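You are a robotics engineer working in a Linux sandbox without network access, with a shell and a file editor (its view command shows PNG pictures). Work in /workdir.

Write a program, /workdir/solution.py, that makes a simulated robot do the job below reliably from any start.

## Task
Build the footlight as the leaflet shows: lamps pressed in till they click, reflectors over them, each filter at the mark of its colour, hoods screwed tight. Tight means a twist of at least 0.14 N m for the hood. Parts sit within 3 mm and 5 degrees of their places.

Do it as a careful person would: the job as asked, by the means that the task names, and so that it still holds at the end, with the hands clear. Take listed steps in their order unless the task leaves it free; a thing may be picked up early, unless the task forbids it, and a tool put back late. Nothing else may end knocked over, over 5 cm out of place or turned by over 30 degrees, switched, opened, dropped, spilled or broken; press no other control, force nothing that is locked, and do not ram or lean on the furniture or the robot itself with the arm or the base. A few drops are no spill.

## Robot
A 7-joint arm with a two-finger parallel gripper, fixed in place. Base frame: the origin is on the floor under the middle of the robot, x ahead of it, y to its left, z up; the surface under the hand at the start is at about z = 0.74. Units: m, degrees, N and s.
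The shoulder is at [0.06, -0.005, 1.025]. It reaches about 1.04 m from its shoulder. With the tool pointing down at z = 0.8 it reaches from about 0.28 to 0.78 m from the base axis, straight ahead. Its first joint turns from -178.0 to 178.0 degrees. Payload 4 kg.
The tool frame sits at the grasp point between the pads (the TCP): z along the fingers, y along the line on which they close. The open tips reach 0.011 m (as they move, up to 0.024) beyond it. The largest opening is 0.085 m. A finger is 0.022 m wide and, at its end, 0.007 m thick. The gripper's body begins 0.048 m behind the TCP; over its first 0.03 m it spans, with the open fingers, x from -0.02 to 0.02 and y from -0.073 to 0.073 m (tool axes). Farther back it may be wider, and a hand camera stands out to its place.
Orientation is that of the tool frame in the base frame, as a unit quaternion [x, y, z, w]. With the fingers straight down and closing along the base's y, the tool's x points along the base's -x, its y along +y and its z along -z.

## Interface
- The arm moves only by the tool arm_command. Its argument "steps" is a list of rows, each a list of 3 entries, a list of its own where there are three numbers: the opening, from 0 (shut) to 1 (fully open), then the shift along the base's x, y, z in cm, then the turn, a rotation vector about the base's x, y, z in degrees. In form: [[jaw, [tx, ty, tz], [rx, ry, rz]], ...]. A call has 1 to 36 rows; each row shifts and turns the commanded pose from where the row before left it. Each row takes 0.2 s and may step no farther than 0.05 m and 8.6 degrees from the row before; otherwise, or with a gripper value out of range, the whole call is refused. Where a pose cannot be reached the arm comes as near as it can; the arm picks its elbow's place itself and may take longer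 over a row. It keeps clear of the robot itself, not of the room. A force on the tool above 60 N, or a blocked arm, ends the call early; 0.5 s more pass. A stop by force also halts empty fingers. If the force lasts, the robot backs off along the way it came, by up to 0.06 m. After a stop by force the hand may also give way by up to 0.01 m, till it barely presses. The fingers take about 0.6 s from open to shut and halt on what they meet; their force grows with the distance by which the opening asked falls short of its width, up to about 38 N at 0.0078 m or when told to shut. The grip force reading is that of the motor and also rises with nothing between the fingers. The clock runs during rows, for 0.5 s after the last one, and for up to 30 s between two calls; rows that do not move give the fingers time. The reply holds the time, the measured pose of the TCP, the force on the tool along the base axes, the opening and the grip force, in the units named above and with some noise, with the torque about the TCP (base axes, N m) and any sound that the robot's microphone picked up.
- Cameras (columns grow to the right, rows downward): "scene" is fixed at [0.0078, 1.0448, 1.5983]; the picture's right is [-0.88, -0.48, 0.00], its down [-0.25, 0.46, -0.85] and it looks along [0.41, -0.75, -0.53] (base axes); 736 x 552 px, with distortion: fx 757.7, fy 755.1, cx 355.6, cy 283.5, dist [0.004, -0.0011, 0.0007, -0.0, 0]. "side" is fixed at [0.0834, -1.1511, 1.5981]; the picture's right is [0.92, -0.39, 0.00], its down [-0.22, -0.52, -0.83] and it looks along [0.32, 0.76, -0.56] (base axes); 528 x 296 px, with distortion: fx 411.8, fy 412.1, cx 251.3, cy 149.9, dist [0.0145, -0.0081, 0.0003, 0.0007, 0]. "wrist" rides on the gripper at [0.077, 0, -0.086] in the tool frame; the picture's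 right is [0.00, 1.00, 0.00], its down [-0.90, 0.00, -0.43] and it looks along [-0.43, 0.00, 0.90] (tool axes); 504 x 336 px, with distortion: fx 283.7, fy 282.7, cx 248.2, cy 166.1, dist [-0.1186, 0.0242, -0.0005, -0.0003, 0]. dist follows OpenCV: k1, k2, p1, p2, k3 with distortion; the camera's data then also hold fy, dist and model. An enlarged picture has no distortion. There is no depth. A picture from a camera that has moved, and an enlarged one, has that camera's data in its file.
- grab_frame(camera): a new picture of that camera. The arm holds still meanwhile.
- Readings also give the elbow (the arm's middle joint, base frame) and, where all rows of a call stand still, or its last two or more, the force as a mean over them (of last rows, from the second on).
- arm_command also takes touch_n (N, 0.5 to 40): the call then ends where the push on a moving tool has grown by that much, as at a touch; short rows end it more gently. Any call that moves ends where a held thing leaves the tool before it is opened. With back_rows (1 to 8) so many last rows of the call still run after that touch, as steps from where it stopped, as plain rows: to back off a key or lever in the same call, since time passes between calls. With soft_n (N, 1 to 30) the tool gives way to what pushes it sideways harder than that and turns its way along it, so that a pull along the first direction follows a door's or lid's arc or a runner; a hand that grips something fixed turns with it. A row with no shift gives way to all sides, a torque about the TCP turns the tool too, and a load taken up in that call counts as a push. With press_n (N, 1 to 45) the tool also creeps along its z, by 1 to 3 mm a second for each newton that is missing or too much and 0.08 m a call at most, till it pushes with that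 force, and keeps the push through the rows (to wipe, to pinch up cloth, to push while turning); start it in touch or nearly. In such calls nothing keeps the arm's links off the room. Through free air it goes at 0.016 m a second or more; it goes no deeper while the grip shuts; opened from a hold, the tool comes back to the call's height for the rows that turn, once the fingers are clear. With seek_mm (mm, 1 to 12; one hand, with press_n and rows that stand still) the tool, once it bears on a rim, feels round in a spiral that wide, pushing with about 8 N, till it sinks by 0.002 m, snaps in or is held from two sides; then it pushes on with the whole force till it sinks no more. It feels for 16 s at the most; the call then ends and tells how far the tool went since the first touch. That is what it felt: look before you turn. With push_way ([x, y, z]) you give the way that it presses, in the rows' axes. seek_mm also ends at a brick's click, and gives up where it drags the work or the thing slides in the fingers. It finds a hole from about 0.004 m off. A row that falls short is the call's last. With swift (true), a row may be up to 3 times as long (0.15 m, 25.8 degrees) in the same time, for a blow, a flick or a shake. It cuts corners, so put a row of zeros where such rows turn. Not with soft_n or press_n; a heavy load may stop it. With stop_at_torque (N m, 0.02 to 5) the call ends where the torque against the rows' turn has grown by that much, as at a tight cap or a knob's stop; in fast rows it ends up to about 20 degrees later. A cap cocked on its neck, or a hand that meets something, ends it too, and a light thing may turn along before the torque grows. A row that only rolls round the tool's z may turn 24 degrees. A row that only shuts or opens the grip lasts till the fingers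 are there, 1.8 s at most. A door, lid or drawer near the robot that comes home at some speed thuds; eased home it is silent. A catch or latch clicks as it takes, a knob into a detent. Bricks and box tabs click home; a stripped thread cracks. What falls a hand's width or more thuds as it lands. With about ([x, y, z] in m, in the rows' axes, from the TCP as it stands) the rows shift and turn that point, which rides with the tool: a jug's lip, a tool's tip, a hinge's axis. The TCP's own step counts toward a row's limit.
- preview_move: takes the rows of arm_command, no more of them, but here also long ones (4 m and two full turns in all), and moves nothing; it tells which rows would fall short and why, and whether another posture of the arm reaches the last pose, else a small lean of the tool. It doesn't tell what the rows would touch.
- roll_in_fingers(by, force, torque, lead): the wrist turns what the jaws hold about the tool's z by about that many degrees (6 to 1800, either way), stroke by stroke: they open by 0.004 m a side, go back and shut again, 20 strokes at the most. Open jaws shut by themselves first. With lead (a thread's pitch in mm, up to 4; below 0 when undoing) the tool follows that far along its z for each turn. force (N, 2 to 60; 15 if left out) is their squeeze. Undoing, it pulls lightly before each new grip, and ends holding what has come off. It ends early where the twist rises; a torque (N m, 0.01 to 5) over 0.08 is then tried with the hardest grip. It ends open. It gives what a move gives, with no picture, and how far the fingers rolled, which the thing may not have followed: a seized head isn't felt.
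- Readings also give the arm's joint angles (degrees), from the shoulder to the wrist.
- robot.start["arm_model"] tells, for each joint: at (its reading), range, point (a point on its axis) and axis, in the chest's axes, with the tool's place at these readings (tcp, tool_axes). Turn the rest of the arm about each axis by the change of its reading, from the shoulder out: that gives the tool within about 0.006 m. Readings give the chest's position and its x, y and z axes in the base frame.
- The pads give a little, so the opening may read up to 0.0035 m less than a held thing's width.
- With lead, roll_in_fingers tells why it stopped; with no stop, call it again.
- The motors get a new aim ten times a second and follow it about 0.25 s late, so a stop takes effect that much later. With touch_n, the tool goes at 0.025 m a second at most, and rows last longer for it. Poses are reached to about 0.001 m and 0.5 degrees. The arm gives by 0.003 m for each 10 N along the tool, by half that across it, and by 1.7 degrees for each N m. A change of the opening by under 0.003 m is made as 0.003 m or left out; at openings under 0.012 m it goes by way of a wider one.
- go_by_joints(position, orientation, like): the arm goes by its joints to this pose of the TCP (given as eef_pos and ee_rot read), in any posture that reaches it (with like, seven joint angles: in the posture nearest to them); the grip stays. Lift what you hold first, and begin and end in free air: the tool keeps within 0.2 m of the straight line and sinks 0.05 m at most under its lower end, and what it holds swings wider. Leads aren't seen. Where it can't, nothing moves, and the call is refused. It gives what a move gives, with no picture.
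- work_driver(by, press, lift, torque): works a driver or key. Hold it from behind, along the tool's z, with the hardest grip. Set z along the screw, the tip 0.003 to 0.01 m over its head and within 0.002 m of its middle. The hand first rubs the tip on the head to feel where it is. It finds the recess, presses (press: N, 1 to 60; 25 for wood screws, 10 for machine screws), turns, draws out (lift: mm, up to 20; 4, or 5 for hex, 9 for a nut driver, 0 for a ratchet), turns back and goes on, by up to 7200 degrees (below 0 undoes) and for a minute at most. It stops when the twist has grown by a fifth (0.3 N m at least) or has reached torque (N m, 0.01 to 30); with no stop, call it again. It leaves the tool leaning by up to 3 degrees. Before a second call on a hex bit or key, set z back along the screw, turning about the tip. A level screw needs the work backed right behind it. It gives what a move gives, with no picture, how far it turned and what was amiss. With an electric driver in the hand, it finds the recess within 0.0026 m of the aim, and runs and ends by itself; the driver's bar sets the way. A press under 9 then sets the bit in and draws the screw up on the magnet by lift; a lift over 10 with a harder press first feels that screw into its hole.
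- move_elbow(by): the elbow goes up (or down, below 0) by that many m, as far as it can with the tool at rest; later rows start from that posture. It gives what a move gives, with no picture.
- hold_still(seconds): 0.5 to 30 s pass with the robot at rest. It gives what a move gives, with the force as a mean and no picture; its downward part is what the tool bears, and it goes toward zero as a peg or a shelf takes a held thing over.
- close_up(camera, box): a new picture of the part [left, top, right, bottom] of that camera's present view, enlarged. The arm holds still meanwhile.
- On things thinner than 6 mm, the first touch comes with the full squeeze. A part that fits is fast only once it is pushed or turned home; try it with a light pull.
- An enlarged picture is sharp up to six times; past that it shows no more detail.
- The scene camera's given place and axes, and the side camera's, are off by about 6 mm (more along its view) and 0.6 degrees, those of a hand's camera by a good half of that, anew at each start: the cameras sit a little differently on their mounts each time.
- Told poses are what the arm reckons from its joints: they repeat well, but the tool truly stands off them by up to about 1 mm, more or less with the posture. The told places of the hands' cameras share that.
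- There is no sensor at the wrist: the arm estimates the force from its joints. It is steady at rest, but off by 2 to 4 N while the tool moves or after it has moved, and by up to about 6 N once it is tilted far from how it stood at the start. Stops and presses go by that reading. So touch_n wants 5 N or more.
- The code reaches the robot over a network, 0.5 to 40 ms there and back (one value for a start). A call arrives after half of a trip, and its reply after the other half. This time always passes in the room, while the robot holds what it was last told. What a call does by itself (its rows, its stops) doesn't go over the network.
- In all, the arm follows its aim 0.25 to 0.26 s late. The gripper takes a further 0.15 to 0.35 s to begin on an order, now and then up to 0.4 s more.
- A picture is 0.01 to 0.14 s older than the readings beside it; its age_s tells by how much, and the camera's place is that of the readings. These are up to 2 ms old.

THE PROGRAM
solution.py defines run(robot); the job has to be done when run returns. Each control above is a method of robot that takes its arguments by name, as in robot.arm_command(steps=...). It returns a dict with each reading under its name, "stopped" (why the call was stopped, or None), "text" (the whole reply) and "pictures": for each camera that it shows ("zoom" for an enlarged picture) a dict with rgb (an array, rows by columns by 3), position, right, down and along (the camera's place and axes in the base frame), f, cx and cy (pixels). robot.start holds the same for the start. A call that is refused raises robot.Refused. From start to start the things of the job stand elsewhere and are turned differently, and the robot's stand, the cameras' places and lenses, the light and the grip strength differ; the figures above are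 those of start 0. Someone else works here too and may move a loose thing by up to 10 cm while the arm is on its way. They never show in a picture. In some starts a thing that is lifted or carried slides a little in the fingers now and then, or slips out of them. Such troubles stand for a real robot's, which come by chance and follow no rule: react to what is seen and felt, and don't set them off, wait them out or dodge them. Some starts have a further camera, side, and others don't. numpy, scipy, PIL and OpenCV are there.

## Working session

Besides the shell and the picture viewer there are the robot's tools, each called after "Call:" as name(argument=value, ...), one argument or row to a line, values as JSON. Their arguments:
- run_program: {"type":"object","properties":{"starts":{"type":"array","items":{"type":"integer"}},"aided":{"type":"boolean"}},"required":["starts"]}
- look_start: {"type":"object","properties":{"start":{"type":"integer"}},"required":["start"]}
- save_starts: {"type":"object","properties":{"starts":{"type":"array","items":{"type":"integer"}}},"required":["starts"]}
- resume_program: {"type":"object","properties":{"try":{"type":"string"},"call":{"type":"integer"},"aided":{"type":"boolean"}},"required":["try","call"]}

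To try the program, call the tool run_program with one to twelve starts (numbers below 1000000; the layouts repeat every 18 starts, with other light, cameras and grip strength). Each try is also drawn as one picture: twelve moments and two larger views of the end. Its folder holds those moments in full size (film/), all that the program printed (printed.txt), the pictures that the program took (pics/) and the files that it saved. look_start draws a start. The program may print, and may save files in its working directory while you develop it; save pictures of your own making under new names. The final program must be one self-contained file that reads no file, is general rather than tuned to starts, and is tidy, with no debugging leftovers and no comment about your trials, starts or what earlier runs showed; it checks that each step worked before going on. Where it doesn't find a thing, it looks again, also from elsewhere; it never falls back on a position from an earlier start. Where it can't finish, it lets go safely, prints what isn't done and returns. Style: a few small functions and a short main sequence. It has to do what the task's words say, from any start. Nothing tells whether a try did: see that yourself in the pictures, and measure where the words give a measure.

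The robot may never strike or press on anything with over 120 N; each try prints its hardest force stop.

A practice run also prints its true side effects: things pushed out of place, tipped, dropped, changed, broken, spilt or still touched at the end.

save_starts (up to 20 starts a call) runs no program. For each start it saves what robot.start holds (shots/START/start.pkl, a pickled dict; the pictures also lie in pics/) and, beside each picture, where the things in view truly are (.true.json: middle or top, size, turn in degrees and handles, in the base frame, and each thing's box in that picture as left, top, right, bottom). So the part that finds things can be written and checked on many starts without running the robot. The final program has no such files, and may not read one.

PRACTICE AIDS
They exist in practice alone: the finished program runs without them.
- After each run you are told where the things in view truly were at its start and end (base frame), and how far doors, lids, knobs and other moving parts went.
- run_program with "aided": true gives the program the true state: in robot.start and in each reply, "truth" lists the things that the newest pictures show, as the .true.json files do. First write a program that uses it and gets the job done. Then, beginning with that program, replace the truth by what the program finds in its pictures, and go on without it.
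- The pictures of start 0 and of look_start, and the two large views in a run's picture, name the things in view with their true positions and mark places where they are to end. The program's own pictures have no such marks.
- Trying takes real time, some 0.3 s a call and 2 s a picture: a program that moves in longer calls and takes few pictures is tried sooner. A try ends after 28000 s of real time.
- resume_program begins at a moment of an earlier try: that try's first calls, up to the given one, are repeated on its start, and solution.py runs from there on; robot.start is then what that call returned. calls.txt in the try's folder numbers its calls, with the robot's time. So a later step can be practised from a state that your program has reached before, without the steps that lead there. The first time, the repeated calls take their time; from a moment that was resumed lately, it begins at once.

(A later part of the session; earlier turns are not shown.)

```bash
cd /workdir && cat src/v2/e_job.py
```

```text
# ---------------------------------------------------------------- grips

# Heights in mm: of the finger tips over a standing part's lower end, and of the pads along a lying part.
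TIPS = {"lamp": 12, "reflector": 10, "filter": 3, "hood": 28}
PADS = {"lamp": 19, "reflector": 25.5, "filter": 18.5, "hood": 43.5}
SLACK = 10 * MM
YAWS = range(-135, 136, 15)
TILTS = (-15, 0, 15, 30, 45, 60)
# The (yaw, tilt) of views from above and of slanting ones.
PLUMBS = [(0, 0), (0, 20), (0, 40)]
SLANTS = [(45, -25), (60, -25), (-135, -25), (45, 58), (30, 58), (20, 65)]


def in_hand(part, pose):
    """The part in the tool frame, once the fingers have shut on it."""
    held = part.moved(-pose[:3]).moved(0, attitude(*pose[3:]).T)
    axis = held.axis if endwise(held) else unit(held.axis * (1 - Y))
    return replace(held, foot=held.middle * (1 - Y) - axis * held.length / 2, axis=axis)


def endwise(held):
    """Whether the fingers hold the part by its ends or corner to corner."""
    return abs(held.axis[1]) > 0.4


def width(held):
    radii, heights = MM * np.array(PROFILE[held.kind]).T
    sides, levels = radii * np.hypot(*held.axis[::2]), heights * held.axis[1]
    return (sides + levels).max() + (sides - levels).max()


def upright_tilt(held):
    """The hand's tilt at which the held part stands upright."""
    return 90 if endwise(held) else np.degrees(np.arctan2(held.axis[0], -held.axis[2]))


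def regrips(held):
    """How often the part has to be put down before the hand can set it upright."""
    return (abs(upright_tilt(held) - 5) + 33) // 90


def grasp(part, yaw, tilt):
    """The pose in which the fingers, shut on the part, end at the right height."""
    turn, held = attitude(yaw, tilt), in_hand(part, np.array([0, 0, 0, yaw, tilt]))
    corner = 11 * MM * abs(turn[2]).sum()
    if part.standing:
        pads = part.middle + part.axis / part.axis[2] * (TIPS[part.kind] * MM + corner - part.length / 2)
    else:
        ends, flanks = part.middle + (part.radius - 8 * MM) * UP, part.foot + part.axis * PADS[part.kind] * MM
        pads = ends if endwise(held) else flanks
        pads[2] = max(pads[2], part.bottom + 1.5 * MM + corner)
    return np.array([*pads - turn[:, 2] * (tip_reach(width(held)) - 11 * MM), yaw, tilt])


def grasps(part):
    """Ways to take the part. One that lies close to something can also be pinched aslant and off centre."""
    if part.standing:
        return [grasp(part, bearing(part.foot) + yaw, tilt) for yaw in YAWS for tilt in TILTS]
    square = [grasp(part, bearing(part.axis) + yaw, tilt) for yaw in range(0, 360, 90) for tilt in TILTS]
    aslant = [grasp(part, bearing(part.axis) + yaw, 0) for yaw in range(0, 360, 15) if 15 < yaw % 180 < 165]
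    return square + [pose + [*side * MM * heading(pose[3]), 0, 0] for pose in aslant for side in (-9, -5, 0, 5, 9)]


def setting(held, foot, yaw):
    """The pose in which the held part stands upright on a place."""
    return np.array([*foot - attitude(yaw, upright_tilt(held)) @ held.foot, yaw, upright_tilt(held)])


def layings(held, spot, yaw):
    """The poses that leave the held part standing or lying on a spot."""
    for tilt in wrapped(upright_tilt(held) + np.arange(0, 360, 90)):
        if -52 < tilt < 70:
            part = held.moved(0, attitude(yaw, tilt))
            yield np.array([*spot - at_height(part.middle, part.bottom), yaw, tilt])


# ---------------------------------------------------------------- the job

STEPS = ["lamp", "click", "reflector", "filter", "hood", "twist"]
# The leaflet's picture to which each step belongs.
STAGE = dict(zip(STEPS, [2, 2, 3, 4, 5, 5]))
# The height of a part's foot over the boss after each step, in mm.
SEAT = {"lamp": 3.7, "click": 2.5, "reflector": 0.3, "filter": 35.2, "hood": -1, "twist": -6.7}
# How far under and over that height a part may stop when it is put on, in mm.
DEPTHS = {"lamp": (-2.4, 2.5), "reflector": (-4, 3.5), "filter": (-3, 7), "hood": (-4, 3.5)}
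# The least score of a part that is really there.
SURE = {"socket": 0.5, "lamp": 0.35, "reflector": 0.45, "filter": 0.45, "hood": 0.45}


def on_socket(socket, step):
    """The part of this step, as it sits afterwards."""
    kind = {"click": "lamp", "twist": "hood"}.get(step, step)
    return Part(kind, socket.foot + SEAT[step] * MM * UP, colour=socket.colour if kind == "filter" else "")


def alike(parts, model):
    return [part for part in parts if (part.kind, part.colour) == (model.kind, model.colour)]


class Job:
    """Knows each socket's finished steps, the map of the table, and the held part in the tool frame."""

    def __init__(self, robot):
        self.arm = Arm(robot)
        self.done = {}
        self.bench = self.held = None
        self.parting = self.arm.tcp
        self.rounds = self.mishaps = 0

    # Planning

    def left(self):
        """The sockets' steps that are still to do, in the leaflet's order."""
        steps = [(socket, step) for socket, done in self.done.items() for step in STEPS[len(done):]]
        return sorted(steps, key=lambda entry: STAGE[entry[1]])

    def missing(self):
        """The parts that are still needed and not on the map."""
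        needed = [on_socket(socket, step) for socket, step in self.left() if step in PROFILE]
        return [part for number, part in enumerate(needed)
                if len(alike(needed[:number], part)) >= len(alike(self.bench.parts, part))]

    def stacks(self, *but):
        return [part for socket, steps in self.done.items() if socket not in but
                for part in [socket, *(on_socket(socket, step) for step in steps)]]

    def relief(self, *but):
        """Everything that is in the way, leaving out some loose parts or a socket's stack."""
        if not self.bench:
            return Relief(np.zeros(GRID.shape[:2], np.float32), [])
        loose = [part for part in self.bench.parts if part not in but] + [Part("hood", at) for at in self.bench.blots]
        return Relief(self.bench.fixed, loose + self.stacks(*but))

    def effort(self, pose, opening, relief):
        """How awkward a pose is for the arm and the hand; infinite where it can't be."""
        least, most = np.sort(self.arm.stretch(np.array([pose, raised(pose, max(0, CRUISE - pose[2]))])))
        if least < 0.24 or most > 0.72 or abs(polar(pose)[3]) > 140 or opening > WIDEST:
            return np.inf
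        room = relief.room(placed(hand_points(round(opening, 3)), pose))
        strain = max(0, most - 0.68) + max(0, 0.38 - least)
        return 0.4 * abs(pose[4]) + 0.05 * abs(polar(pose)[3]) + 300 * strain - 3 * room if room else np.inf

    def choose(self, poses, effort):
        """The least awkward of the poses that the arm reaches."""
        if self.arm.wound and not self.held:
            self.arm.unwind()
        efforts = np.array([effort(pose) for pose in poses])
        for best in np.argsort(efforts)[:12]:
            if efforts[best] < np.inf and self.arm.can_follow([*route(self.arm.pose, poses[best]), poses[best]]):
                return poses[best]
        raise Mishap("there is no room for the hand")

    def grasp_effort(self, part, relief):
        def effort(pose):
            held = in_hand(part, pose)
            awkward = 50 * regrips(held) + endwise(held) * (120 - 100 * abs(held.axis[1]) + 3000 * abs(held.middle[0]))
            return self.effort(pose, width(held) + 4 * MM, relief) + awkward
        return effort

    def can_take(self, part, relief):
        return min(map(self.grasp_effort(part, relief), grasps(part))) < np.inf

    def ways(self, goal):
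        """Ways for the held part to over the goal, those first from which it could fall least far."""
        relief, start, ways = self.relief(), self.arm.pose, []
        load = self.held.points(10)
        body = np.vstack([load, hand_points(round(width(self.held), 3))[::3]])
        vias = GRID[::25, ::25][self.bench.inland[::25, ::25] > 0.1]
        vias = vias[apart(vias, start) + apart(vias, goal) < apart(start, goal) + 0.25]
        for via, straighten in itertools.product([start, *vias], (0, 1)):
            way = track(start, via, goal, straighten)
            points = placed(body, way)
            needed = way[:, 2] + (np.maximum(relief.under(points), TABLE) + 0.02 - points[..., 2]).max(1)
            needed = ndimage.maximum_filter1d(needed, 3)
            falls = needed - way[:, 2] + points[:, :len(load), 2].min(1) - TABLE
            falls += 0.1 * (self.bench.fixed[cell_of(way)] > 0)
            way[:, 2] = needed
            if 0.24 < self.arm.stretch(way).min() and self.arm.stretch(way).max() < 0.725:
                ways.append(((falls + 0.02).sum() + 0.5 * straighten, way))
        return [way for _, way in sorted(ways, key=lambda entry: entry[0])]

    # Looking

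    def look_round(self):
        """Pictures of the whole table, each time from somewhat other places."""
        self.rounds += 1
        self.arm.unwind()
        self.arm.grip(4 * MM)
        pictures, rows = [], [(0.4, 0), (0.53, 21), (0.66, 42)]
        for azimuth in np.array([-48, -20, 8, 36]) + wrapped((self.rounds - 1) * 137) / 25:
            for radius, tilt in rows:
                self.arm.move(np.array([*heading(azimuth)[:2] * radius, TABLE + 0.34, azimuth, tilt]))
                pictures.append(self.arm.overview())
            rows.reverse()
        return pictures

    def find_housing(self):
        """Find the sockets, and measure them from two sides, which also shows how the camera sits."""
        arm, pictures, sightings = self.arm, self.look_round(), []
        sockets = Survey(pictures, arm.mount).sockets()
        if not sockets:
            raise Mishap("the housing is not to be seen")
        for yaw, distance, numbers in [(0, 0.3, [1]), (-80, 0.2, [0, 1, 2, 3]), (80, 0.2, [3, 2, 1, 0])]:
            for number in numbers:
                socket = sockets[number]
                go = arm.travel if number == numbers[0] else arm.move
                go(viewing(socket.foot, bearing(socket.foot) + yaw, -8 if yaw else 0, distance))
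                view = arm.look(socket)
                seen = fit_in_depth(view, socket, range(-16, 17, 4), reach=12 * MM)
                if seen.score < SURE["socket"]:
                    raise Mishap("a socket is not clearly seen")
                sightings.append((number, view, seen.foot))
        arm.mount, feet = calibrate(sightings, len(sockets))
        self.done = {replace(socket, foot=foot): [] for socket, foot in zip(sockets, feet)}
        self.bench = Bench(Survey(pictures, arm.mount), list(self.done), [])
        for part in self.bench.parts:
            part.score = float(part.standing)

    def map_again(self):
        """Map the table anew, and take a closer look at the parts that have not stayed put."""
        known = [part for part in self.bench.parts if part.score]
        self.bench = Bench(Survey(self.look_round(), self.arm.mount), list(self.done), self.stacks())
        for part in list(self.bench.parts):
            same = [old for old in known if old.kind == part.kind and apart(old.middle, part.middle) < 8 * MM]
            seen = same[0] if same else self.inspect(part)
            self.bench.parts.remove(part)
            if seen:
                self.bench.parts.append(seen)
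            else:
                self.bench.blots.append(at_height(part.middle, TABLE))

    def face(self, part, attitudes):
        """Bring the camera before the part, in the best of some (yaw, tilt) off the way out to it."""
        relief = self.relief()
        poses = [viewing(part.middle, bearing(part.middle) + yaw, tilt, 0.26) for yaw, tilt in attitudes]
        self.arm.travel(self.choose(poses, lambda pose: self.effort(pose, self.arm.opening, relief)))

    def inspect(self, part, reach=16 * MM):
        """Find how a part rests near where it is thought to be; None if it isn't there."""
        def view_from(attitudes):
            self.face(part, attitudes)
            view = self.arm.look(part, reach + 0.015)
            view.discount([other for other in known if apart(other.middle, part.middle) < 0.15])
            return view

        known = self.stacks() + [other for other in self.bench.parts if other.score]
        ground = np.maximum(self.bench.fixed[apart(GRID, part.middle) < reach], TABLE)
        levels = [level for level in (TABLE, RACK, DECK) if (abs(ground - level) < 0.1 * MM).any()] or [TABLE]
        levels += [BOSS + SEAT[part.kind] * MM] * (DECK in levels)
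        part = part.resting(at_height(part.middle, np.mean(levels)), X)
        if part.kind == "lamp" and DECK not in levels:
            seen = fit_at_rest([view_from(PLUMBS)], part, [TABLE], reach)
            if seen.score > SURE["lamp"] + 0.1 and not seen.standing:
                return seen
        views = [view_from([(side * yaw, tilt) for yaw, tilt in SLANTS]) for side in (-1, 1)]
        seen = fit_at_rest(views, part, levels, reach)
        if seen.score < SURE[part.kind] + 0.1 and len(levels) > 1 and part.kind != "lamp":
            seen = max(seen, fit_leaning(views, part, levels[:-1], reach), key=lambda found: found.score)
        if part.kind == "filter":
            seen.colour = str(tint(np.mean([view.colour(seen) for view in views], 0) - self.bench.white, COLOURS))
        return seen if seen.score > SURE[part.kind] else None

    def confirm(self, part, least):
        """The part as it is seen now; it has to be about where it was."""
        seen = fit([self.arm.look(part)], [part], pivots=[] if part.standing else [UP], reach=6 * MM)
        if seen.score < least:
            raise Mishap(f"the {part.kind} is not where it was")
        return seen

    def check_held(self):
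        """Measure how the held part sits in the fingers. A shiny one shows too faintly to tell its distance."""
        arm = self.arm
        part, across = self.held.moved(arm.tcp, arm.tool), arm.tool[:, 1]
        slid = [part.moved(-slide * MM * UP) for slide in range(0, 25, 4)]
        if part.kind == "lamp":
            seen = fit([arm.look(part)], slid[:3], (UP, 0.3 * across), reach=2 * MM)
        elif part.kind == "reflector":
            seen = fit([arm.look(part, 20 * MM)], slid, (UP, 0.3 * across), [across], reach=2 * MM)
        else:
            seen = fit([arm.look(part, 20 * MM)], slid, (X, Y, UP), [across], reach=10 * MM)
        if seen.score > SURE[part.kind]:
            self.held = seen.moved(-arm.tcp).moved(0, arm.tool.T)
        elif part.kind != "lamp":
            raise Mishap(f"the {part.kind} sits askew in the fingers")

    def misfit(self, part):
        """How far the part is seen off its place or above it; infinite if it isn't there."""
        seen = fit_in_depth(self.arm.look(part), part, [-6, -3, 0, 3], pivots=[X, Y], reach=6 * MM)
        if seen.score < SURE[part.kind]:
            return np.inf
        leaning = np.hypot(*seen.axis[:2]) * part.radius
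        return max(apart(seen.middle, part.middle), seen.middle[2] - part.middle[2], leaning)

    # Handling

    def pick(self, part):
        """Shut the fingers on the part, looking again on the way down."""
        arm, relief = self.arm, self.relief()
        pose = self.choose(grasps(part), self.grasp_effort(part, relief))
        gap = width(in_hand(part, pose))
        hand = placed(hand_points(round(gap + 4 * MM, 3)), pose)
        arm.rise()
        arm.grip(gap + min((2 + relief.room(hand)) * MM, SLACK))
        arm.travel(raised(pose, part.points(6)[:, 2].max() + 0.012 - hand[:, 2].min()))
        for least in (0.33, 0.2):
            seen = self.confirm(part, least)
            turn = 0 if part.standing else wrapped(bearing(seen.axis) - bearing(part.axis))
            place = seen.middle + Rotation.from_euler("z", turn, degrees=True).apply(pose[:3] - part.middle)
            part, pose = seen, np.array([*place, pose[3] + turn, pose[4]])
            if apart(pose, arm.tcp) > 0.7 * MM or abs(turn) > 2:
                arm.move(np.array([*pose[:2], arm.aim[2], *pose[3:]]))
            if arm.tcp[2] > pose[2] + 1.5 * MM and arm.lower(pose) > 2 * MM:
                raise Mishap(f"the fingers met something beside the {part.kind}")
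        arm.grip(0)
        self.held = in_hand(part, arm.pose)
        if not (arm.gripping if endwise(self.held) else abs(arm.gap - gap) < 3 * MM):
            self.let_go()
            raise Mishap(f"the {part.kind} is not well in the fingers")

    def carry(self, goal):
        for way in self.ways(goal)[:20]:
            if self.arm.can_follow(way):
                return self.arm.move(*way)
        self.arm.travel(raised(goal, max(0, CRUISE - goal[2])))

    def let_go(self):
        part = self.held.moved(self.arm.tcp, self.arm.tool)
        self.arm.grip(max(width(self.held), self.arm.gap) + SLACK)
        self.held, self.parting = None, part.middle
        return replace(part, score=0.0)

    def put_aside(self):
        """Put the held part on a bare place, so that it is well to be taken up again."""
        relief, held = self.relief(), self.held

        def effort(pose):
            part = held.moved(pose[:3], attitude(*pose[3:]))
            again = pose if part.standing else grasp(part, bearing(-part.axis), 45)
            amiss = abs(part.axis[2] - (part.kind != "lamp")) + 2 * apart(pose, self.arm.tcp)
            opening = min(2 * part.radius + 0.04, WIDEST)
            return 100 * amiss + self.effort(pose, opening, relief) + self.effort(again, opening, relief)

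        handy = (self.bench.bare > 0.05) & (self.bench.inland > 0.12) & (abs(apart(GRID, 0 * UP) - 0.55) < 0.1)
        spots = sorted(GRID[::10, ::10][handy[::10, ::10]], key=lambda spot: apart(spot, self.arm.tcp))
        poses = [pose for spot in spots[:120:4] for yaw in YAWS for pose in layings(held, spot, bearing(spot) + yaw)]
        pose = self.choose(poses, effort)
        self.carry(pose)
        self.arm.lower(raised(pose, -0.5 * MM))
        part = self.let_go()
        self.bench.parts.append(part)
        return part

    def claim(self, part):
        """Strike a part off the map, and take a closer look if it isn't known how it rests."""
        self.bench.parts.remove(part)
        self.bench.blots = [at for at in self.bench.blots if apart(at, part.middle) > 0.04]
        seen = part if part.score else self.inspect(part)
        if not seen:
            raise Mishap(f"the {part.kind} is not where it was")
        return seen

    def take(self, part):
        """Take up a loose part; a neighbour that leaves no room for the hand is put aside first."""
        part = self.claim(part)
        near = [other for other in self.bench.parts if apart(other.middle, part.middle) < 0.1]
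        if not self.can_take(part, self.relief()) and self.can_take(part, self.relief(*near)):
            self.bench.parts.append(part)
            self.pick(self.claim(min(near, key=lambda other: apart(other.middle, part.middle) - other.radius)))
            self.put_aside()
            self.bench.parts.remove(part)
        self.pick(part)

    def fetch(self, wanted):
        """Take up such a part, held so that it can be set upright."""
        fitting = alike(self.bench.parts, wanted)
        if not fitting:
            raise Mishap(f"no {wanted.kind} is to be seen")
        self.take(min(fitting, key=lambda part: np.hypot(*part.foot[:2])))
        for _ in range(4):
            if not regrips(self.held):
                return
            self.take(self.put_aside())
        raise Mishap(f"the {wanted.kind} can't be turned upright")

    def insert(self, pose):
        """Lower the held part to its pose, feeling round if it lands on a rim; tells whether it can be let go."""
        arm, kind = self.arm, self.held.kind
        least, most = MM * np.array(DEPTHS[kind])
        arm.sounds = ""
        left = arm.lower(raised(pose, least - 0.6 * MM)) + least - 0.6 * MM
        if left > most and arm.gripping:
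            felt = arm.press(9, np.zeros((6, 3)), seek_mm=5)["stopped"] or ""
            left = arm.tcp[2] - pose[2]
            if kind == "lamp" and "sank" in felt:
                left = min(left, 0)
        return not arm.gripping or left < most and (left > least or kind != "lamp")

    def put_on(self, part, socket):
        """Bring the held part to its place on the socket and let go."""
        arm, relief = self.arm, self.relief(socket)
        poses = [setting(self.held, part.foot, bearing(part.foot) + yaw) for yaw in YAWS]
        pose = self.choose(poses, lambda pose: self.effort(pose, width(self.held) + SLACK, relief))
        entry = self.relief().under(part.foot) - part.foot[2] + 5 * MM
        self.carry(pose)
        for _ in range(2):
            self.check_held()
            pose = setting(self.held, part.foot, pose[3])
            arm.move(raised(pose, entry + 0.01), raised(pose, entry))
            if self.insert(pose):
                self.let_go()
                return arm.move(raised(arm.pose, 0.045))
            arm.move(raised(arm.pose, pose[2] + entry + 0.015 - arm.tcp[2]))
        raise Mishap(f"the {part.kind} does not go in")

    def over(self, part, socket, opening, turns=(0,)):
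        """The yaw in which the hand can take the part from straight above, also when turned."""
        relief = self.relief(socket)
        poses = [grasp(part, bearing(part.foot) + yaw, 0) for yaw in YAWS]
        return self.choose(poses, lambda pose: sum(self.effort(pose + [0, 0, 0, turn, 0], opening, relief)
                                                   for turn in turns))[3]

    def straighten(self, part, socket):
        """Centre a part that sits askew by shutting the fingers on it from two sides."""
        arm, opening = self.arm, 2 * part.radius + SLACK
        yaw = self.over(part, socket, opening, turns=(0, 90))
        for turn in (0, 90):
            pose = raised(grasp(part, yaw + turn, 0), -6 * MM * (part.kind == "filter"))
            arm.grip(opening + 4 * MM)
            arm.travel(raised(pose, 0.05))
            arm.lower(pose)
            arm.grip(2 * part.radius - 2 * MM)
            arm.grip(opening)
        arm.move(raised(pose, 0.05))

    def check_seat(self, part, socket):
        """See that the part in view sits in its place, setting it right if need be."""
        misfit = self.misfit(part)
        if 2.2 * MM < misfit < np.inf:
            self.straighten(part, socket)
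            misfit = self.misfit(part)
        if misfit > 3.5 * MM:
            raise Mishap(f"the {part.kind} is not in its place")

    def add(self, socket, step):
        part = on_socket(socket, step)
        self.fetch(part)
        self.put_on(part, socket)
        self.check_seat(part, socket)

    def press_home(self, socket, step):
        """Press the lamp with the shut fingers, harder and harder, till it clicks."""
        arm, lamp = self.arm, on_socket(socket, step)
        pose = np.array([*lamp.foot + (lamp.length + tip_reach(0)) * UP, self.over(lamp, socket, 0), 0])
        arm.grip(0)
        arm.travel(raised(pose, 0.012))
        if "snap" not in arm.sounds and arm.lower(raised(pose, -4 * MM)) < 1 * MM:
            self.done[socket].pop()
            raise Mishap("the lamp is not in its socket")
        circle = np.diff([0 * UP, *map(heading, range(0, 360, 60)), 0 * UP], axis=0)
        for force, rocking in [(15, 0), (25, 0), (35, 0), (45, 0), (45, 1.5), (30, 2.5), (45, 2.5)]:
            if "snap" not in arm.sounds:
                drift = (arm.tcp - pose[:3] - 0.1 * MM * np.array(arm.reading["force"])) * (1 - UP)
                arm.press(force, [-drift, *circle * rocking * MM])
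        arm.move(raised(pose, 0.03))
        if "snap" not in arm.sounds:
            raise Mishap("the lamp has not clicked")

    def screw(self, socket, step):
        """Screw the hood down till it is tight."""
        arm, hood = self.arm, on_socket(socket, "hood")
        opening = 2 * hood.radius + SLACK
        pose = raised(grasp(hood, self.over(hood, socket, opening), 0), 9 * MM)
        arm.travel(raised(pose, 0.036))
        if arm.lower(pose) > 2 * MM:
            raise Mishap("the fingers met something beside the hood")
        tight = any("torque" in (arm.roll(1200)["stopped"] or "") for _ in range(3))
        arm.grip(opening)
        arm.move(raised(arm.pose, 0.05))
        if not tight or self.misfit(on_socket(socket, step)) > 3.2 * MM:
            raise Mishap("the hood is not down and tight")

    # Mishaps

    def review(self):
        """See whether a loose part has been knocked off its socket."""
        for socket, steps in self.done.items():
            if steps[-1:] in (["reflector"], ["filter"]):
                self.face(on_socket(socket, steps[-1]), PLUMBS)
                if self.misfit(on_socket(socket, steps[-1])) > 3.5 * MM:
                    steps.pop()

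    def search(self, lost):
        """Look for a part that the map lacks: at the blots, where the fingers last parted, and on the housing."""
        def nearest(places):
            return sorted(places, key=lambda at: apart(at, self.parting))[:4]

        places = [(at, 16 * MM) for at in nearest(self.bench.blots) if self.bench.inland[cell_of(at)] > 0.01]
        places += [(at, 45 * MM) for at in (self.parting, *nearest(socket.foot for socket in self.done))]
        for at, reach in places:
            with contextlib.suppress(Mishap):
                part = self.inspect(lost.resting(at, UP), reach)
                if part:
                    return part

    def retrieve(self, part):
        """Put a found part on the map. One on the housing is taken off, unless it fell into its place."""
        for socket, steps in self.done.items():
            if STEPS[len(steps):][:1] == [part.kind]:
                seat = on_socket(socket, part.kind)
                if alike([seat], part) and np.linalg.norm(part.foot - seat.foot) < 3 * MM and part.axis[2] > 0.99:
                    return steps.append(part.kind)
        self.bench.parts = [other for other in self.bench.parts if apart(other.middle, part.middle) > 0.015] + [part]
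        if part.bottom > DECK - 0.01:
            self.take(part)
            self.put_aside()

    def free_hand(self):
        """Put down what is held, if it is still there."""
        if self.held:
            self.arm.grip(0)
            if self.arm.gripping:
                self.put_aside()
            else:
                self.let_go()

    def recover(self):
        """After a mishap: free the hand, map the table anew, and find what has fallen."""
        self.free_hand()
        if self.bench:
            self.map_again()
            self.review()
            for part in filter(None, map(self.search, self.missing())):
                self.retrieve(part)

    def persist(self, action):
        """Do something; after a mishap, set things right and try again."""
        for attempt in range(min(8, 40 - self.mishaps)):
            try:
                if attempt:
                    self.recover()
                return action()
            except (Mishap, self.arm.robot.Refused) as mishap:
                self.mishaps += 1
                print("Mishap:", mishap)
        raise Mishap("too many mishaps")

    def next_step(self):
        socket, step = self.left()[0]
        {"click": self.press_home, "twist": self.screw}.get(step, self.add)(socket, step)
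        self.done[socket].append(step)

    def give_up(self):
        """Put down what is held and tell what is left to do."""
        with contextlib.suppress(Mishap, self.arm.robot.Refused):
            self.free_hand()
        if self.held:
            self.arm.lower(raised(self.arm.pose, max(TABLE - self.arm.tcp[2], -0.17)))
            self.let_go()
        left = [f"{step} at the {socket.colour} mark" for socket, step in self.left()]
        print("Not done:", ", ".join(left) or "everything")


def run(robot):
    warnings.simplefilter("ignore", RuntimeWarning)
    job = Job(robot)
    try:
        job.persist(job.find_housing)
        while job.left():
            job.persist(job.next_step)
    except Mishap:
        job.give_up()
    job.arm.rise()
```

```bash
cd /workdir && cat src/v2/b_vision.py src/v2/c_map.py
```

```text
# ---------------------------------------------------------------- measuring one part

def camera_frame(picture, mount):
    """The camera's true place and axes; mount is its shift and turn from the told ones."""
    told = np.column_stack([picture["right"], picture["down"], picture["along"]])
    return picture["position"] + told @ mount[:3], told @ Rotation.from_rotvec(mount[3:]).as_matrix()


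class View:
    """An undistorted picture of the wrist camera."""

    def __init__(self, picture, mount):
        self.picture = picture
        self.eye, self.axes = camera_frame(picture, mount)
        self.log = np.log(picture["rgb"].astype(np.float32) + 20)
        self.unexplained = np.full(self.log.shape[:2], np.inf)
        self.slopes = {}

    def project(self, points):
        seen = (points - self.eye) @ self.axes
        flat = seen[..., :2] / np.maximum(seen[..., 2:], MM)
        return (flat * self.picture["f"] + [self.picture["cx"], self.picture["cy"]]).astype(np.float32)

    def hide(self, points):
        """Blank out what the points span."""
        cv2.fillConvexPoly(self.log, cv2.convexHull(self.project(points).astype(np.int32)), [np.nan] * 3)

    def discount(self, parts):
        """Take no notice of the edges of these parts."""
        marks = np.ones(self.log.shape[:2], np.uint8)
        for part in parts:
            for at in self.project(outline(part, self.eye, spacing=0.6)[0]):
                cv2.circle(marks, tuple(at.round().astype(int).tolist()), 0, 0)
        self.unexplained, self.slopes = cv2.distanceTransform(marks, cv2.DIST_L2, 3), {}

    def colour(self, part):
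        """The logarithm of the part's colour."""
        return np.median(cv2.remap(self.log, self.project(part.points(8)[None]), None, cv2.INTER_LINEAR)[0], axis=0)

    def edges(self, points, tangents, blur):
        """How steeply the colour changes across and along an outline."""
        if blur not in self.slopes:
            slopes = np.gradient(cv2.GaussianBlur(self.log, (0, 0), blur) * blur, axis=(1, 0))
            self.slopes[blur] = [slope * (self.unexplained > 2 + blur)[..., None] for slope in slopes]
        at = self.project(points)
        way = self.project(points + 0.3 * MM * tangents) - at
        way /= np.linalg.norm(way, axis=-1, keepdims=True) + 1e-9
        right, down = (cv2.remap(slope, at, None, cv2.INTER_LINEAR) for slope in self.slopes[blur])
        return (np.linalg.norm(right * way[..., 1:] - down * way[..., :1], axis=-1),
                np.linalg.norm(right * way[..., :1] + down * way[..., 1:], axis=-1))

    def agreement(self, points, tangents, blur):
        """Near 1 where the picture has edges all along an outline, near 0 where it has none."""
        across, along = self.edges(points, tangents, blur)
        return np.mean((across ** 2 - along ** 2) / (across ** 2 + along ** 2 + 0.02 ** 2), axis=-1)


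def outline(part, eye, spacing=1.2):
    """Points on the part's edges and flanks that show from the eye, and their tangents."""
    profile = np.array(PROFILE[part.kind], float)
    sight = (eye - part.foot) / MM
    front = unit(sight - (sight @ part.axis) * part.axis + 1e-6)
    frame = np.array([front, np.cross(part.axis, front), part.axis])
    sight = frame @ sight
    samples = []
    for r, h in profile:
        angles = np.linspace(0, 2 * np.pi, int(2 * np.pi * r / spacing), endpoint=False)
        samples += [(r * c, r * s, h, -s, c, 0) for c, s in zip(np.cos(angles), np.sin(angles))]
    for (r0, h0), (r1, h1) in zip(profile, profile[1:]):
        graze = (r0 + (r1 - r0) * (sight[2] - h0) / (h1 - h0)) / sight[0] if h1 > h0 else 1
        for side in (-1, 1) if abs(graze) < 1 else ():
            out = np.array([graze, side * np.sqrt(1 - graze ** 2), 0])
            a, b = r0 * out + h0 * UP, r1 * out + h1 * UP
            samples += [(*p, *unit(b - a)) for p in np.linspace(a, b, int((h1 - h0) / spacing) + 2)[1:-1]]
    points, tangents = np.hsplit(np.array(samples), 2)
    rays = (sight - points) / np.linalg.norm(sight - points, axis=1, keepdims=True)
    ahead = points + np.geomspace(0.5, 50, 14)[:, None, None] * rays
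    solid = np.interp(ahead[..., 2], profile[:, 1] + np.arange(len(profile)) * 1e-6, profile[:, 0], 0, 0)
    shown = (np.hypot(ahead[..., 0], ahead[..., 1]) > solid - 0.1).all(axis=0)
    return part.foot + points[shown] @ frame * MM, tangents[shown] @ frame


def match(views, part, blur, offsets=np.zeros((1, 3))):
    """The part at the offset where its outline shows best, and the weight of that evidence."""
    outlines = [(view, *outline(part, view.eye, spacing=min(1.2 * blur, 3))) for view in views]
    scores = np.mean([view.agreement(points + offsets[:, None], tangents, blur)
                      for view, points, tangents in outlines], axis=0)
    weight = scores.max() * np.sqrt(sum(len(points) for _, points, _ in outlines))
    return replace(part.moved(offsets[scores.argmax()]), score=float(scores.max())), weight


def refine(views, part, shifts, pivots, blur):
    """Shift and turn the part a little, in the given ways, till its outline lies on edges."""
    outlines = [(view, *outline(part, view.eye)) for view in views]

    def motion(x):
        turn = Rotation.from_rotvec(0.08 * x[len(shifts):] @ np.reshape(pivots, (-1, 3))).as_matrix()
        return part.middle - turn @ part.middle + x[:len(shifts)] @ np.array(shifts) * MM, turn

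    def cost(x):
        shift, turn = motion(x)
        return -sum(np.sqrt(view.edges(points[None] @ turn.T + shift, tangents @ turn.T, blur)[0]).mean()
                    for view, points, tangents in outlines)

    simplex = np.eye(len(shifts) + len(pivots) + 1)[:, 1:] * 0.3 * blur
    best = minimize(cost, simplex[0], method="Nelder-Mead", options=dict(initial_simplex=simplex, xatol=0.02))
    return part.moved(*motion(best.x))


def fit(views, guesses, shifts=(X, Y), pivots=(), reach=8 * MM, blur=3):
    """The best match to the views within reach of the guesses, with its score."""
    pixel = np.linalg.norm(guesses[0].middle - views[0].eye) / views[0].picture["f"]
    steps = np.linspace(-reach, reach, 2 * int(reach / pixel / blur) + 3)
    offsets = np.stack(np.meshgrid(steps, steps), -1).reshape(-1, 2) @ np.array(shifts[:2])
    rough, fine = [match(views, guess, blur, offsets) for guess in guesses], []
    for part, _ in sorted(rough, key=lambda entry: -entry[1])[:4]:
        for finer in (*range(blur - 1, 1, -2), 1):
            part = refine(views, part, shifts, pivots, finer)
        fine.append(match(views, part, 1))
    return max(fine, key=lambda entry: entry[1])[0]


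def fit_at_rest(views, part, levels, reach):
    """How the part stands or lies on one of some levels; it leans only if that fits clearly better."""
    axes = [UP, -UP, *map(heading, range(0, 360, 10))]
    guesses = [part.resting(at_height(part.middle, level), axis) for level in levels for axis in axes]
    seen = fit(views, guesses, (X, Y), [UP], reach, blur=2 if part.kind == "lamp" else 4)
    reverse = seen.resting(at_height(seen.middle, seen.bottom), -seen.axis)
    seen = fit(views, [seen, reverse], pivots=[UP], reach=3 * MM)
    if len(views) > 1:
        leaning = fit(views, [seen], (X, Y, UP), (X, Y, UP), 3 * MM, blur=5)
        return leaning if leaning.score > seen.score + 0.08 else seen
    return seen


def fit_leaning(views, part, levels, reach):
    """As fit_at_rest, but slowly, with the part pointing in any direction."""
    axes = [heading(137.5 * turn) * np.sqrt(1 - rise ** 2) + rise * UP
            for turn, rise in enumerate(np.linspace(-0.99, 0.99, 80))]
    guesses = [part.resting(at_height(part.middle, level), axis) for level in levels for axis in axes]
    return fit(views, guesses, (X, Y, UP), (X, Y, UP), reach, blur=2)


def fit_in_depth(view, part, depths, pivots=(), reach=8 * MM):
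    """As fit, but the part's distance is taken from its size in one view."""
    ray = unit(part.middle - view.eye)
    sideways = unit(np.cross(view.axes[:, 1], ray))
    guesses = [part.moved(ray * depth * MM) for depth in depths]
    return fit([view], guesses, (sideways, np.cross(ray, sideways), 3 * ray), pivots, reach)


def calibrate(sightings, count):
    """The camera's mount and the sockets' places, from (socket's number, view, where it saw the foot)."""
    def misfit(x):
        mount, feet = x[:6], x[6:].reshape(-1, 2)
        errors = [mount / [3 * MM, 3 * MM, 8 * MM, 0.006, 0.006, 0.006]]
        for number, view, foot in sightings:
            eye, axes = camera_frame(view.picture, mount)
            errors.append((eye + axes @ view.axes.T @ (foot - view.eye) - [*feet[number], BOSS]) / (0.4 * MM))
        return np.concatenate(errors)

    x = least_squares(misfit, np.zeros(6 + 2 * count), x_scale=MM).x
    x = least_squares(misfit, x, x_scale=MM, loss="soft_l1").x
    return x[:6], [at_height(foot, BOSS) for foot in x[6:].reshape(-1, 2)]


# ---------------------------------------------------------------- mapping the table

CELL = 2 * MM
GRID = np.stack(np.meshgrid(np.arange(0.15, 1.05, CELL), np.arange(-0.9, 0.8, CELL), TABLE, indexing="ij"), -1)[:, :, 0]
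FINGER_SHADOW = MM * np.array([(x, side * y, z) for x in (-13, 13) for side in (-1, 1)
                               for y, z in [(14, 27), (38, -20), (75, -55)]])
# Colours as multiples of the table's own colour.
COLOURS = {"red": (1.1, 0.36, 0.37), "green": (0.37, 0.9, 0.6), "blue": (0.34, 0.6, 1.3), "yellow": (1.3, 1.15, 0.42)}
TINTS = {**COLOURS, "table": (0.95, 0.95, 0.95), "pale": (1.1, 1.2, 1.42), "grey": (0.52, 0.56, 0.66),
         "black": (0.22, 0.24, 0.26)}
WOOD = (1.1, 0.88, 0.7)


def tint(colours, tints=TINTS):
    """The names of the nearest tints; hue counts for more than brightness."""
    misses = colours[..., None, :] - np.log(list(tints.values()), dtype=np.float32)
    misses -= 0.75 * misses.mean(-1, keepdims=True)
    names = np.array(list(tints))[(misses ** 2).sum(-1).argmin(-1)]
    return np.where(np.isnan(colours[..., 0]), "unseen", names)


def cell_of(points):
    cells = ((points[..., :2] - GRID[0, 0, :2]) / CELL + 0.5).astype(int)
    return tuple(np.clip(cells[..., k], 0, GRID.shape[k] - 1) for k in (0, 1))


def summits(image, least):
    """The cells where the image peaks above a value, the highest first."""
    cells = np.argwhere((image > least) & (image == ndimage.maximum_filter(image, 11)))
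    return sorted(map(tuple, cells), key=lambda cell: -image[cell])


def main_patch(mask, thinnest=5):
    """The convex hull of the mask's large patches, leaving out strips of fewer cells."""
    patches, count = ndimage.label(ndimage.grey_opening(mask, size=thinnest))
    sizes = np.bincount(patches.ravel())
    hull = np.zeros(mask.shape)
    if count:
        cells = np.argwhere((patches > 0).T & (sizes > sizes[1:].max() / 8)[patches.T])
        cv2.fillConvexPoly(hull, cv2.convexHull(cells.astype(np.int32)), 1)
    return hull > 0


class Survey:
    """The table from above. A thing's top is sharp where the views are laid together at its height."""

    def __init__(self, pictures, mount):
        self.views = [View(picture, mount) for picture in pictures]
        for view in self.views:
            view.hide(view.picture["tcp"] + FINGER_SHADOW @ view.picture["tool"].T)
        self.white = np.float32(0)
        central = (abs(GRID[..., 0] - 0.55) < 0.2) & (abs(GRID[..., 1] + 0.1) < 0.4)
        self.white = np.nanmedian(self.fused(0)[central], axis=0)
        self.ground = tint(self.fused(0.005), {**TINTS, "wood": WOOD})
        self.table = ndimage.binary_erosion(main_patch(self.ground == "table", 31), iterations=7)

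    def layers(self, height):
        return np.array([cv2.remap(view.log, view.project(GRID + height * UP), None, cv2.INTER_LINEAR,
                                   borderValue=[np.nan] * 3) - self.white for view in self.views])

    def fused(self, height):
        """The median of the views that show each cell."""
        layers = np.sort(self.layers(height), axis=0)
        last = np.maximum(np.isfinite(layers).sum(0, keepdims=True) - 1, 0)
        return (np.take_along_axis(layers, last // 2, 0) + np.take_along_axis(layers, (last + 1) // 2, 0))[0] / 2

    def rings(self, height, radii, within):
        """Yields the places of circles at a height, with the tints inside them."""
        ways = []
        for layer in self.layers(height):
            dx, dy = np.gradient(cv2.GaussianBlur(layer, (5, 5), 0.8), axis=(0, 1))
            ways.append(((dx + 1j * dy) ** 2).sum(-1) / ((dx ** 2 + dy ** 2).sum(-1) + 0.03 ** 2))
        ways = np.nan_to_num(np.nanmean(ways, axis=0))
        dx, dy = np.mgrid[-16:17, -16:17] * CELL / MM
        weights = sum(np.exp(-0.35 * (np.hypot(dx, dy) - radius) ** 2) for radius in radii)
        kernel = weights / weights.sum() * np.exp(2j * np.arctan2(dy, dx))
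        scores = cv2.filter2D(ways.real, -1, kernel.real) + cv2.filter2D(ways.imag, -1, kernel.imag)
        colours = self.fused(height)
        for cell in summits(scores * within, 0.55):
            yield GRID[cell], str(tint(np.nanmedian(colours[apart(GRID, GRID[cell]) < 15 * MM], axis=0)))

    def sockets(self):
        """The housing's four sockets, each with the colour of its mark; none unless all are found."""
        found = [at for at, _ in self.rings(BOSS - TABLE, [22], self.table)]
        marks = tint(self.fused(DECK - TABLE))
        for first, last in itertools.permutations(found, 2):
            row = np.linspace(first, last, 4)
            if abs(apart(first, last) - 3 * PITCH) < 15 * MM and cdist(row, found).min(1).max() < 8 * MM:
                colours = [str(marks[cell_of(at + 42 * MM * unit(np.cross(UP, last - first)))]) for at in row]
                if set(colours) == set(COLOURS):
                    return [Part("socket", at_height(at, BOSS), colour=name) for at, name in zip(row, colours)]
        return []

    def upright_parts(self, within):
        """The hoods, filters and reflectors that stand on the table."""
        parts = []
        for kind, height, radii, insides in [("hood", 0.06, [17.8, 27], ["black"]), ("filter", 0.012, [21.7], COLOURS),
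                                             ("reflector", 0.039, [19, 22], ["grey"])]:
            for at, inside in self.rings(height, radii, within):
                if inside in insides and all(apart(at, part.foot) > 0.04 for part in parts):
                    parts.append(Part(kind, at, colour=inside if kind == "filter" else ""))
        return parts

    def lamps(self, height, within):
        """The places of small bright spots at a height."""
        bright = np.fmax(self.fused(height)[..., 2], 0)
        spots = cv2.GaussianBlur(bright, (0, 0), 2) - cv2.GaussianBlur(bright, (0, 0), 7)
        return [GRID[cell] + 8 * MM * UP for cell in summits(spots * within, 0.21)]

    def blots(self, known, within):
        """The places where something other than the known parts hides the table, the plainest first."""
        for view, part in itertools.product(self.views, known):
            view.hide(part.middle + 1.15 * (part.points(10) - part.middle))
        colours = self.fused(0.02)
        bare = np.float32(within & (tint(colours) == "table"))[..., None]
        usual = cv2.blur(np.nan_to_num(colours) * bare, (91, 91)) / cv2.blur(bare, (91, 91))[..., None]
        odd = np.minimum(np.nan_to_num(abs(colours - usual).max(-1)), 0.4) * within
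        return [GRID[cell] for cell in summits(cv2.GaussianBlur(odd, (0, 0), 6), 0.16)]


class Bench:
    """What is on the table: loose parts, blots that may be fallen parts, bare places and fixed things."""

    def __init__(self, survey, sockets, stacks):
        centre, along = (sockets[0].foot + sockets[-1].foot) / 2, unit(sockets[-1].foot - sockets[0].foot)
        housing = (abs((GRID - centre) @ along) < 0.18) & (abs((GRID - centre) @ np.cross(UP, along)) < 0.055)
        room = survey.table & ~housing
        leaflet = main_patch((survey.ground == "pale") & room)
        rack = main_patch((survey.ground == "wood") & room)
        room &= ~leaflet
        self.parts = survey.upright_parts(room)
        for part in self.parts:
            room &= apart(GRID, part.foot) > part.radius + 4 * MM
        self.parts += [Part("lamp", at) for at in survey.lamps(0.033, room & rack)]
        for at in survey.lamps(0.01, room & ~rack) + survey.lamps(0.025, room & ~rack):
            if all(apart(at, part.middle) > 0.025 for part in self.parts):
                self.parts.append(Part("lamp", at - 15 * MM * X, X))
        self.blots = survey.blots(self.parts + stacks, ndimage.binary_erosion(room & ~rack, iterations=5))
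        self.white = survey.white
        self.bare = ndimage.distance_transform_edt(room & (survey.ground == "table")) * CELL
        self.inland = ndimage.distance_transform_edt(survey.table) * CELL
        slope = np.minimum(0.02 + 3 * CELL * np.cumsum(leaflet, axis=0), 0.28)
        self.fixed = np.select([leaflet, housing, rack], [TABLE + slope, DECK, RACK]).astype(np.float32)


class Relief:
    """How high things stand on the table, widened by several margins (mm)."""

    def __init__(self, heights, parts):
        heights = heights.copy()
        for part in parts:
            points = part.points(1.6)
            np.maximum.at(heights, cell_of(points), points[:, 2].astype(np.float32))
        self.widened = {margin: cv2.dilate(heights, cv2.getStructuringElement(cv2.MORPH_ELLIPSE, (margin + 1,) * 2))
                        for margin in (2, 4, 6, 10, 14)}

    def under(self, points, margin=14):
        return self.widened[margin][cell_of(points)]

    def room(self, points):
        """The margin by which the points clear everything; the lowest ones need it only sideways."""
        rise = (points[:, 2] - points[:, 2].min()) / 4
        return max((margin for margin in self.widened
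                    if (points[:, 2] - np.minimum(rise, margin * MM) > self.under(points, margin)).all()), default=0)
```

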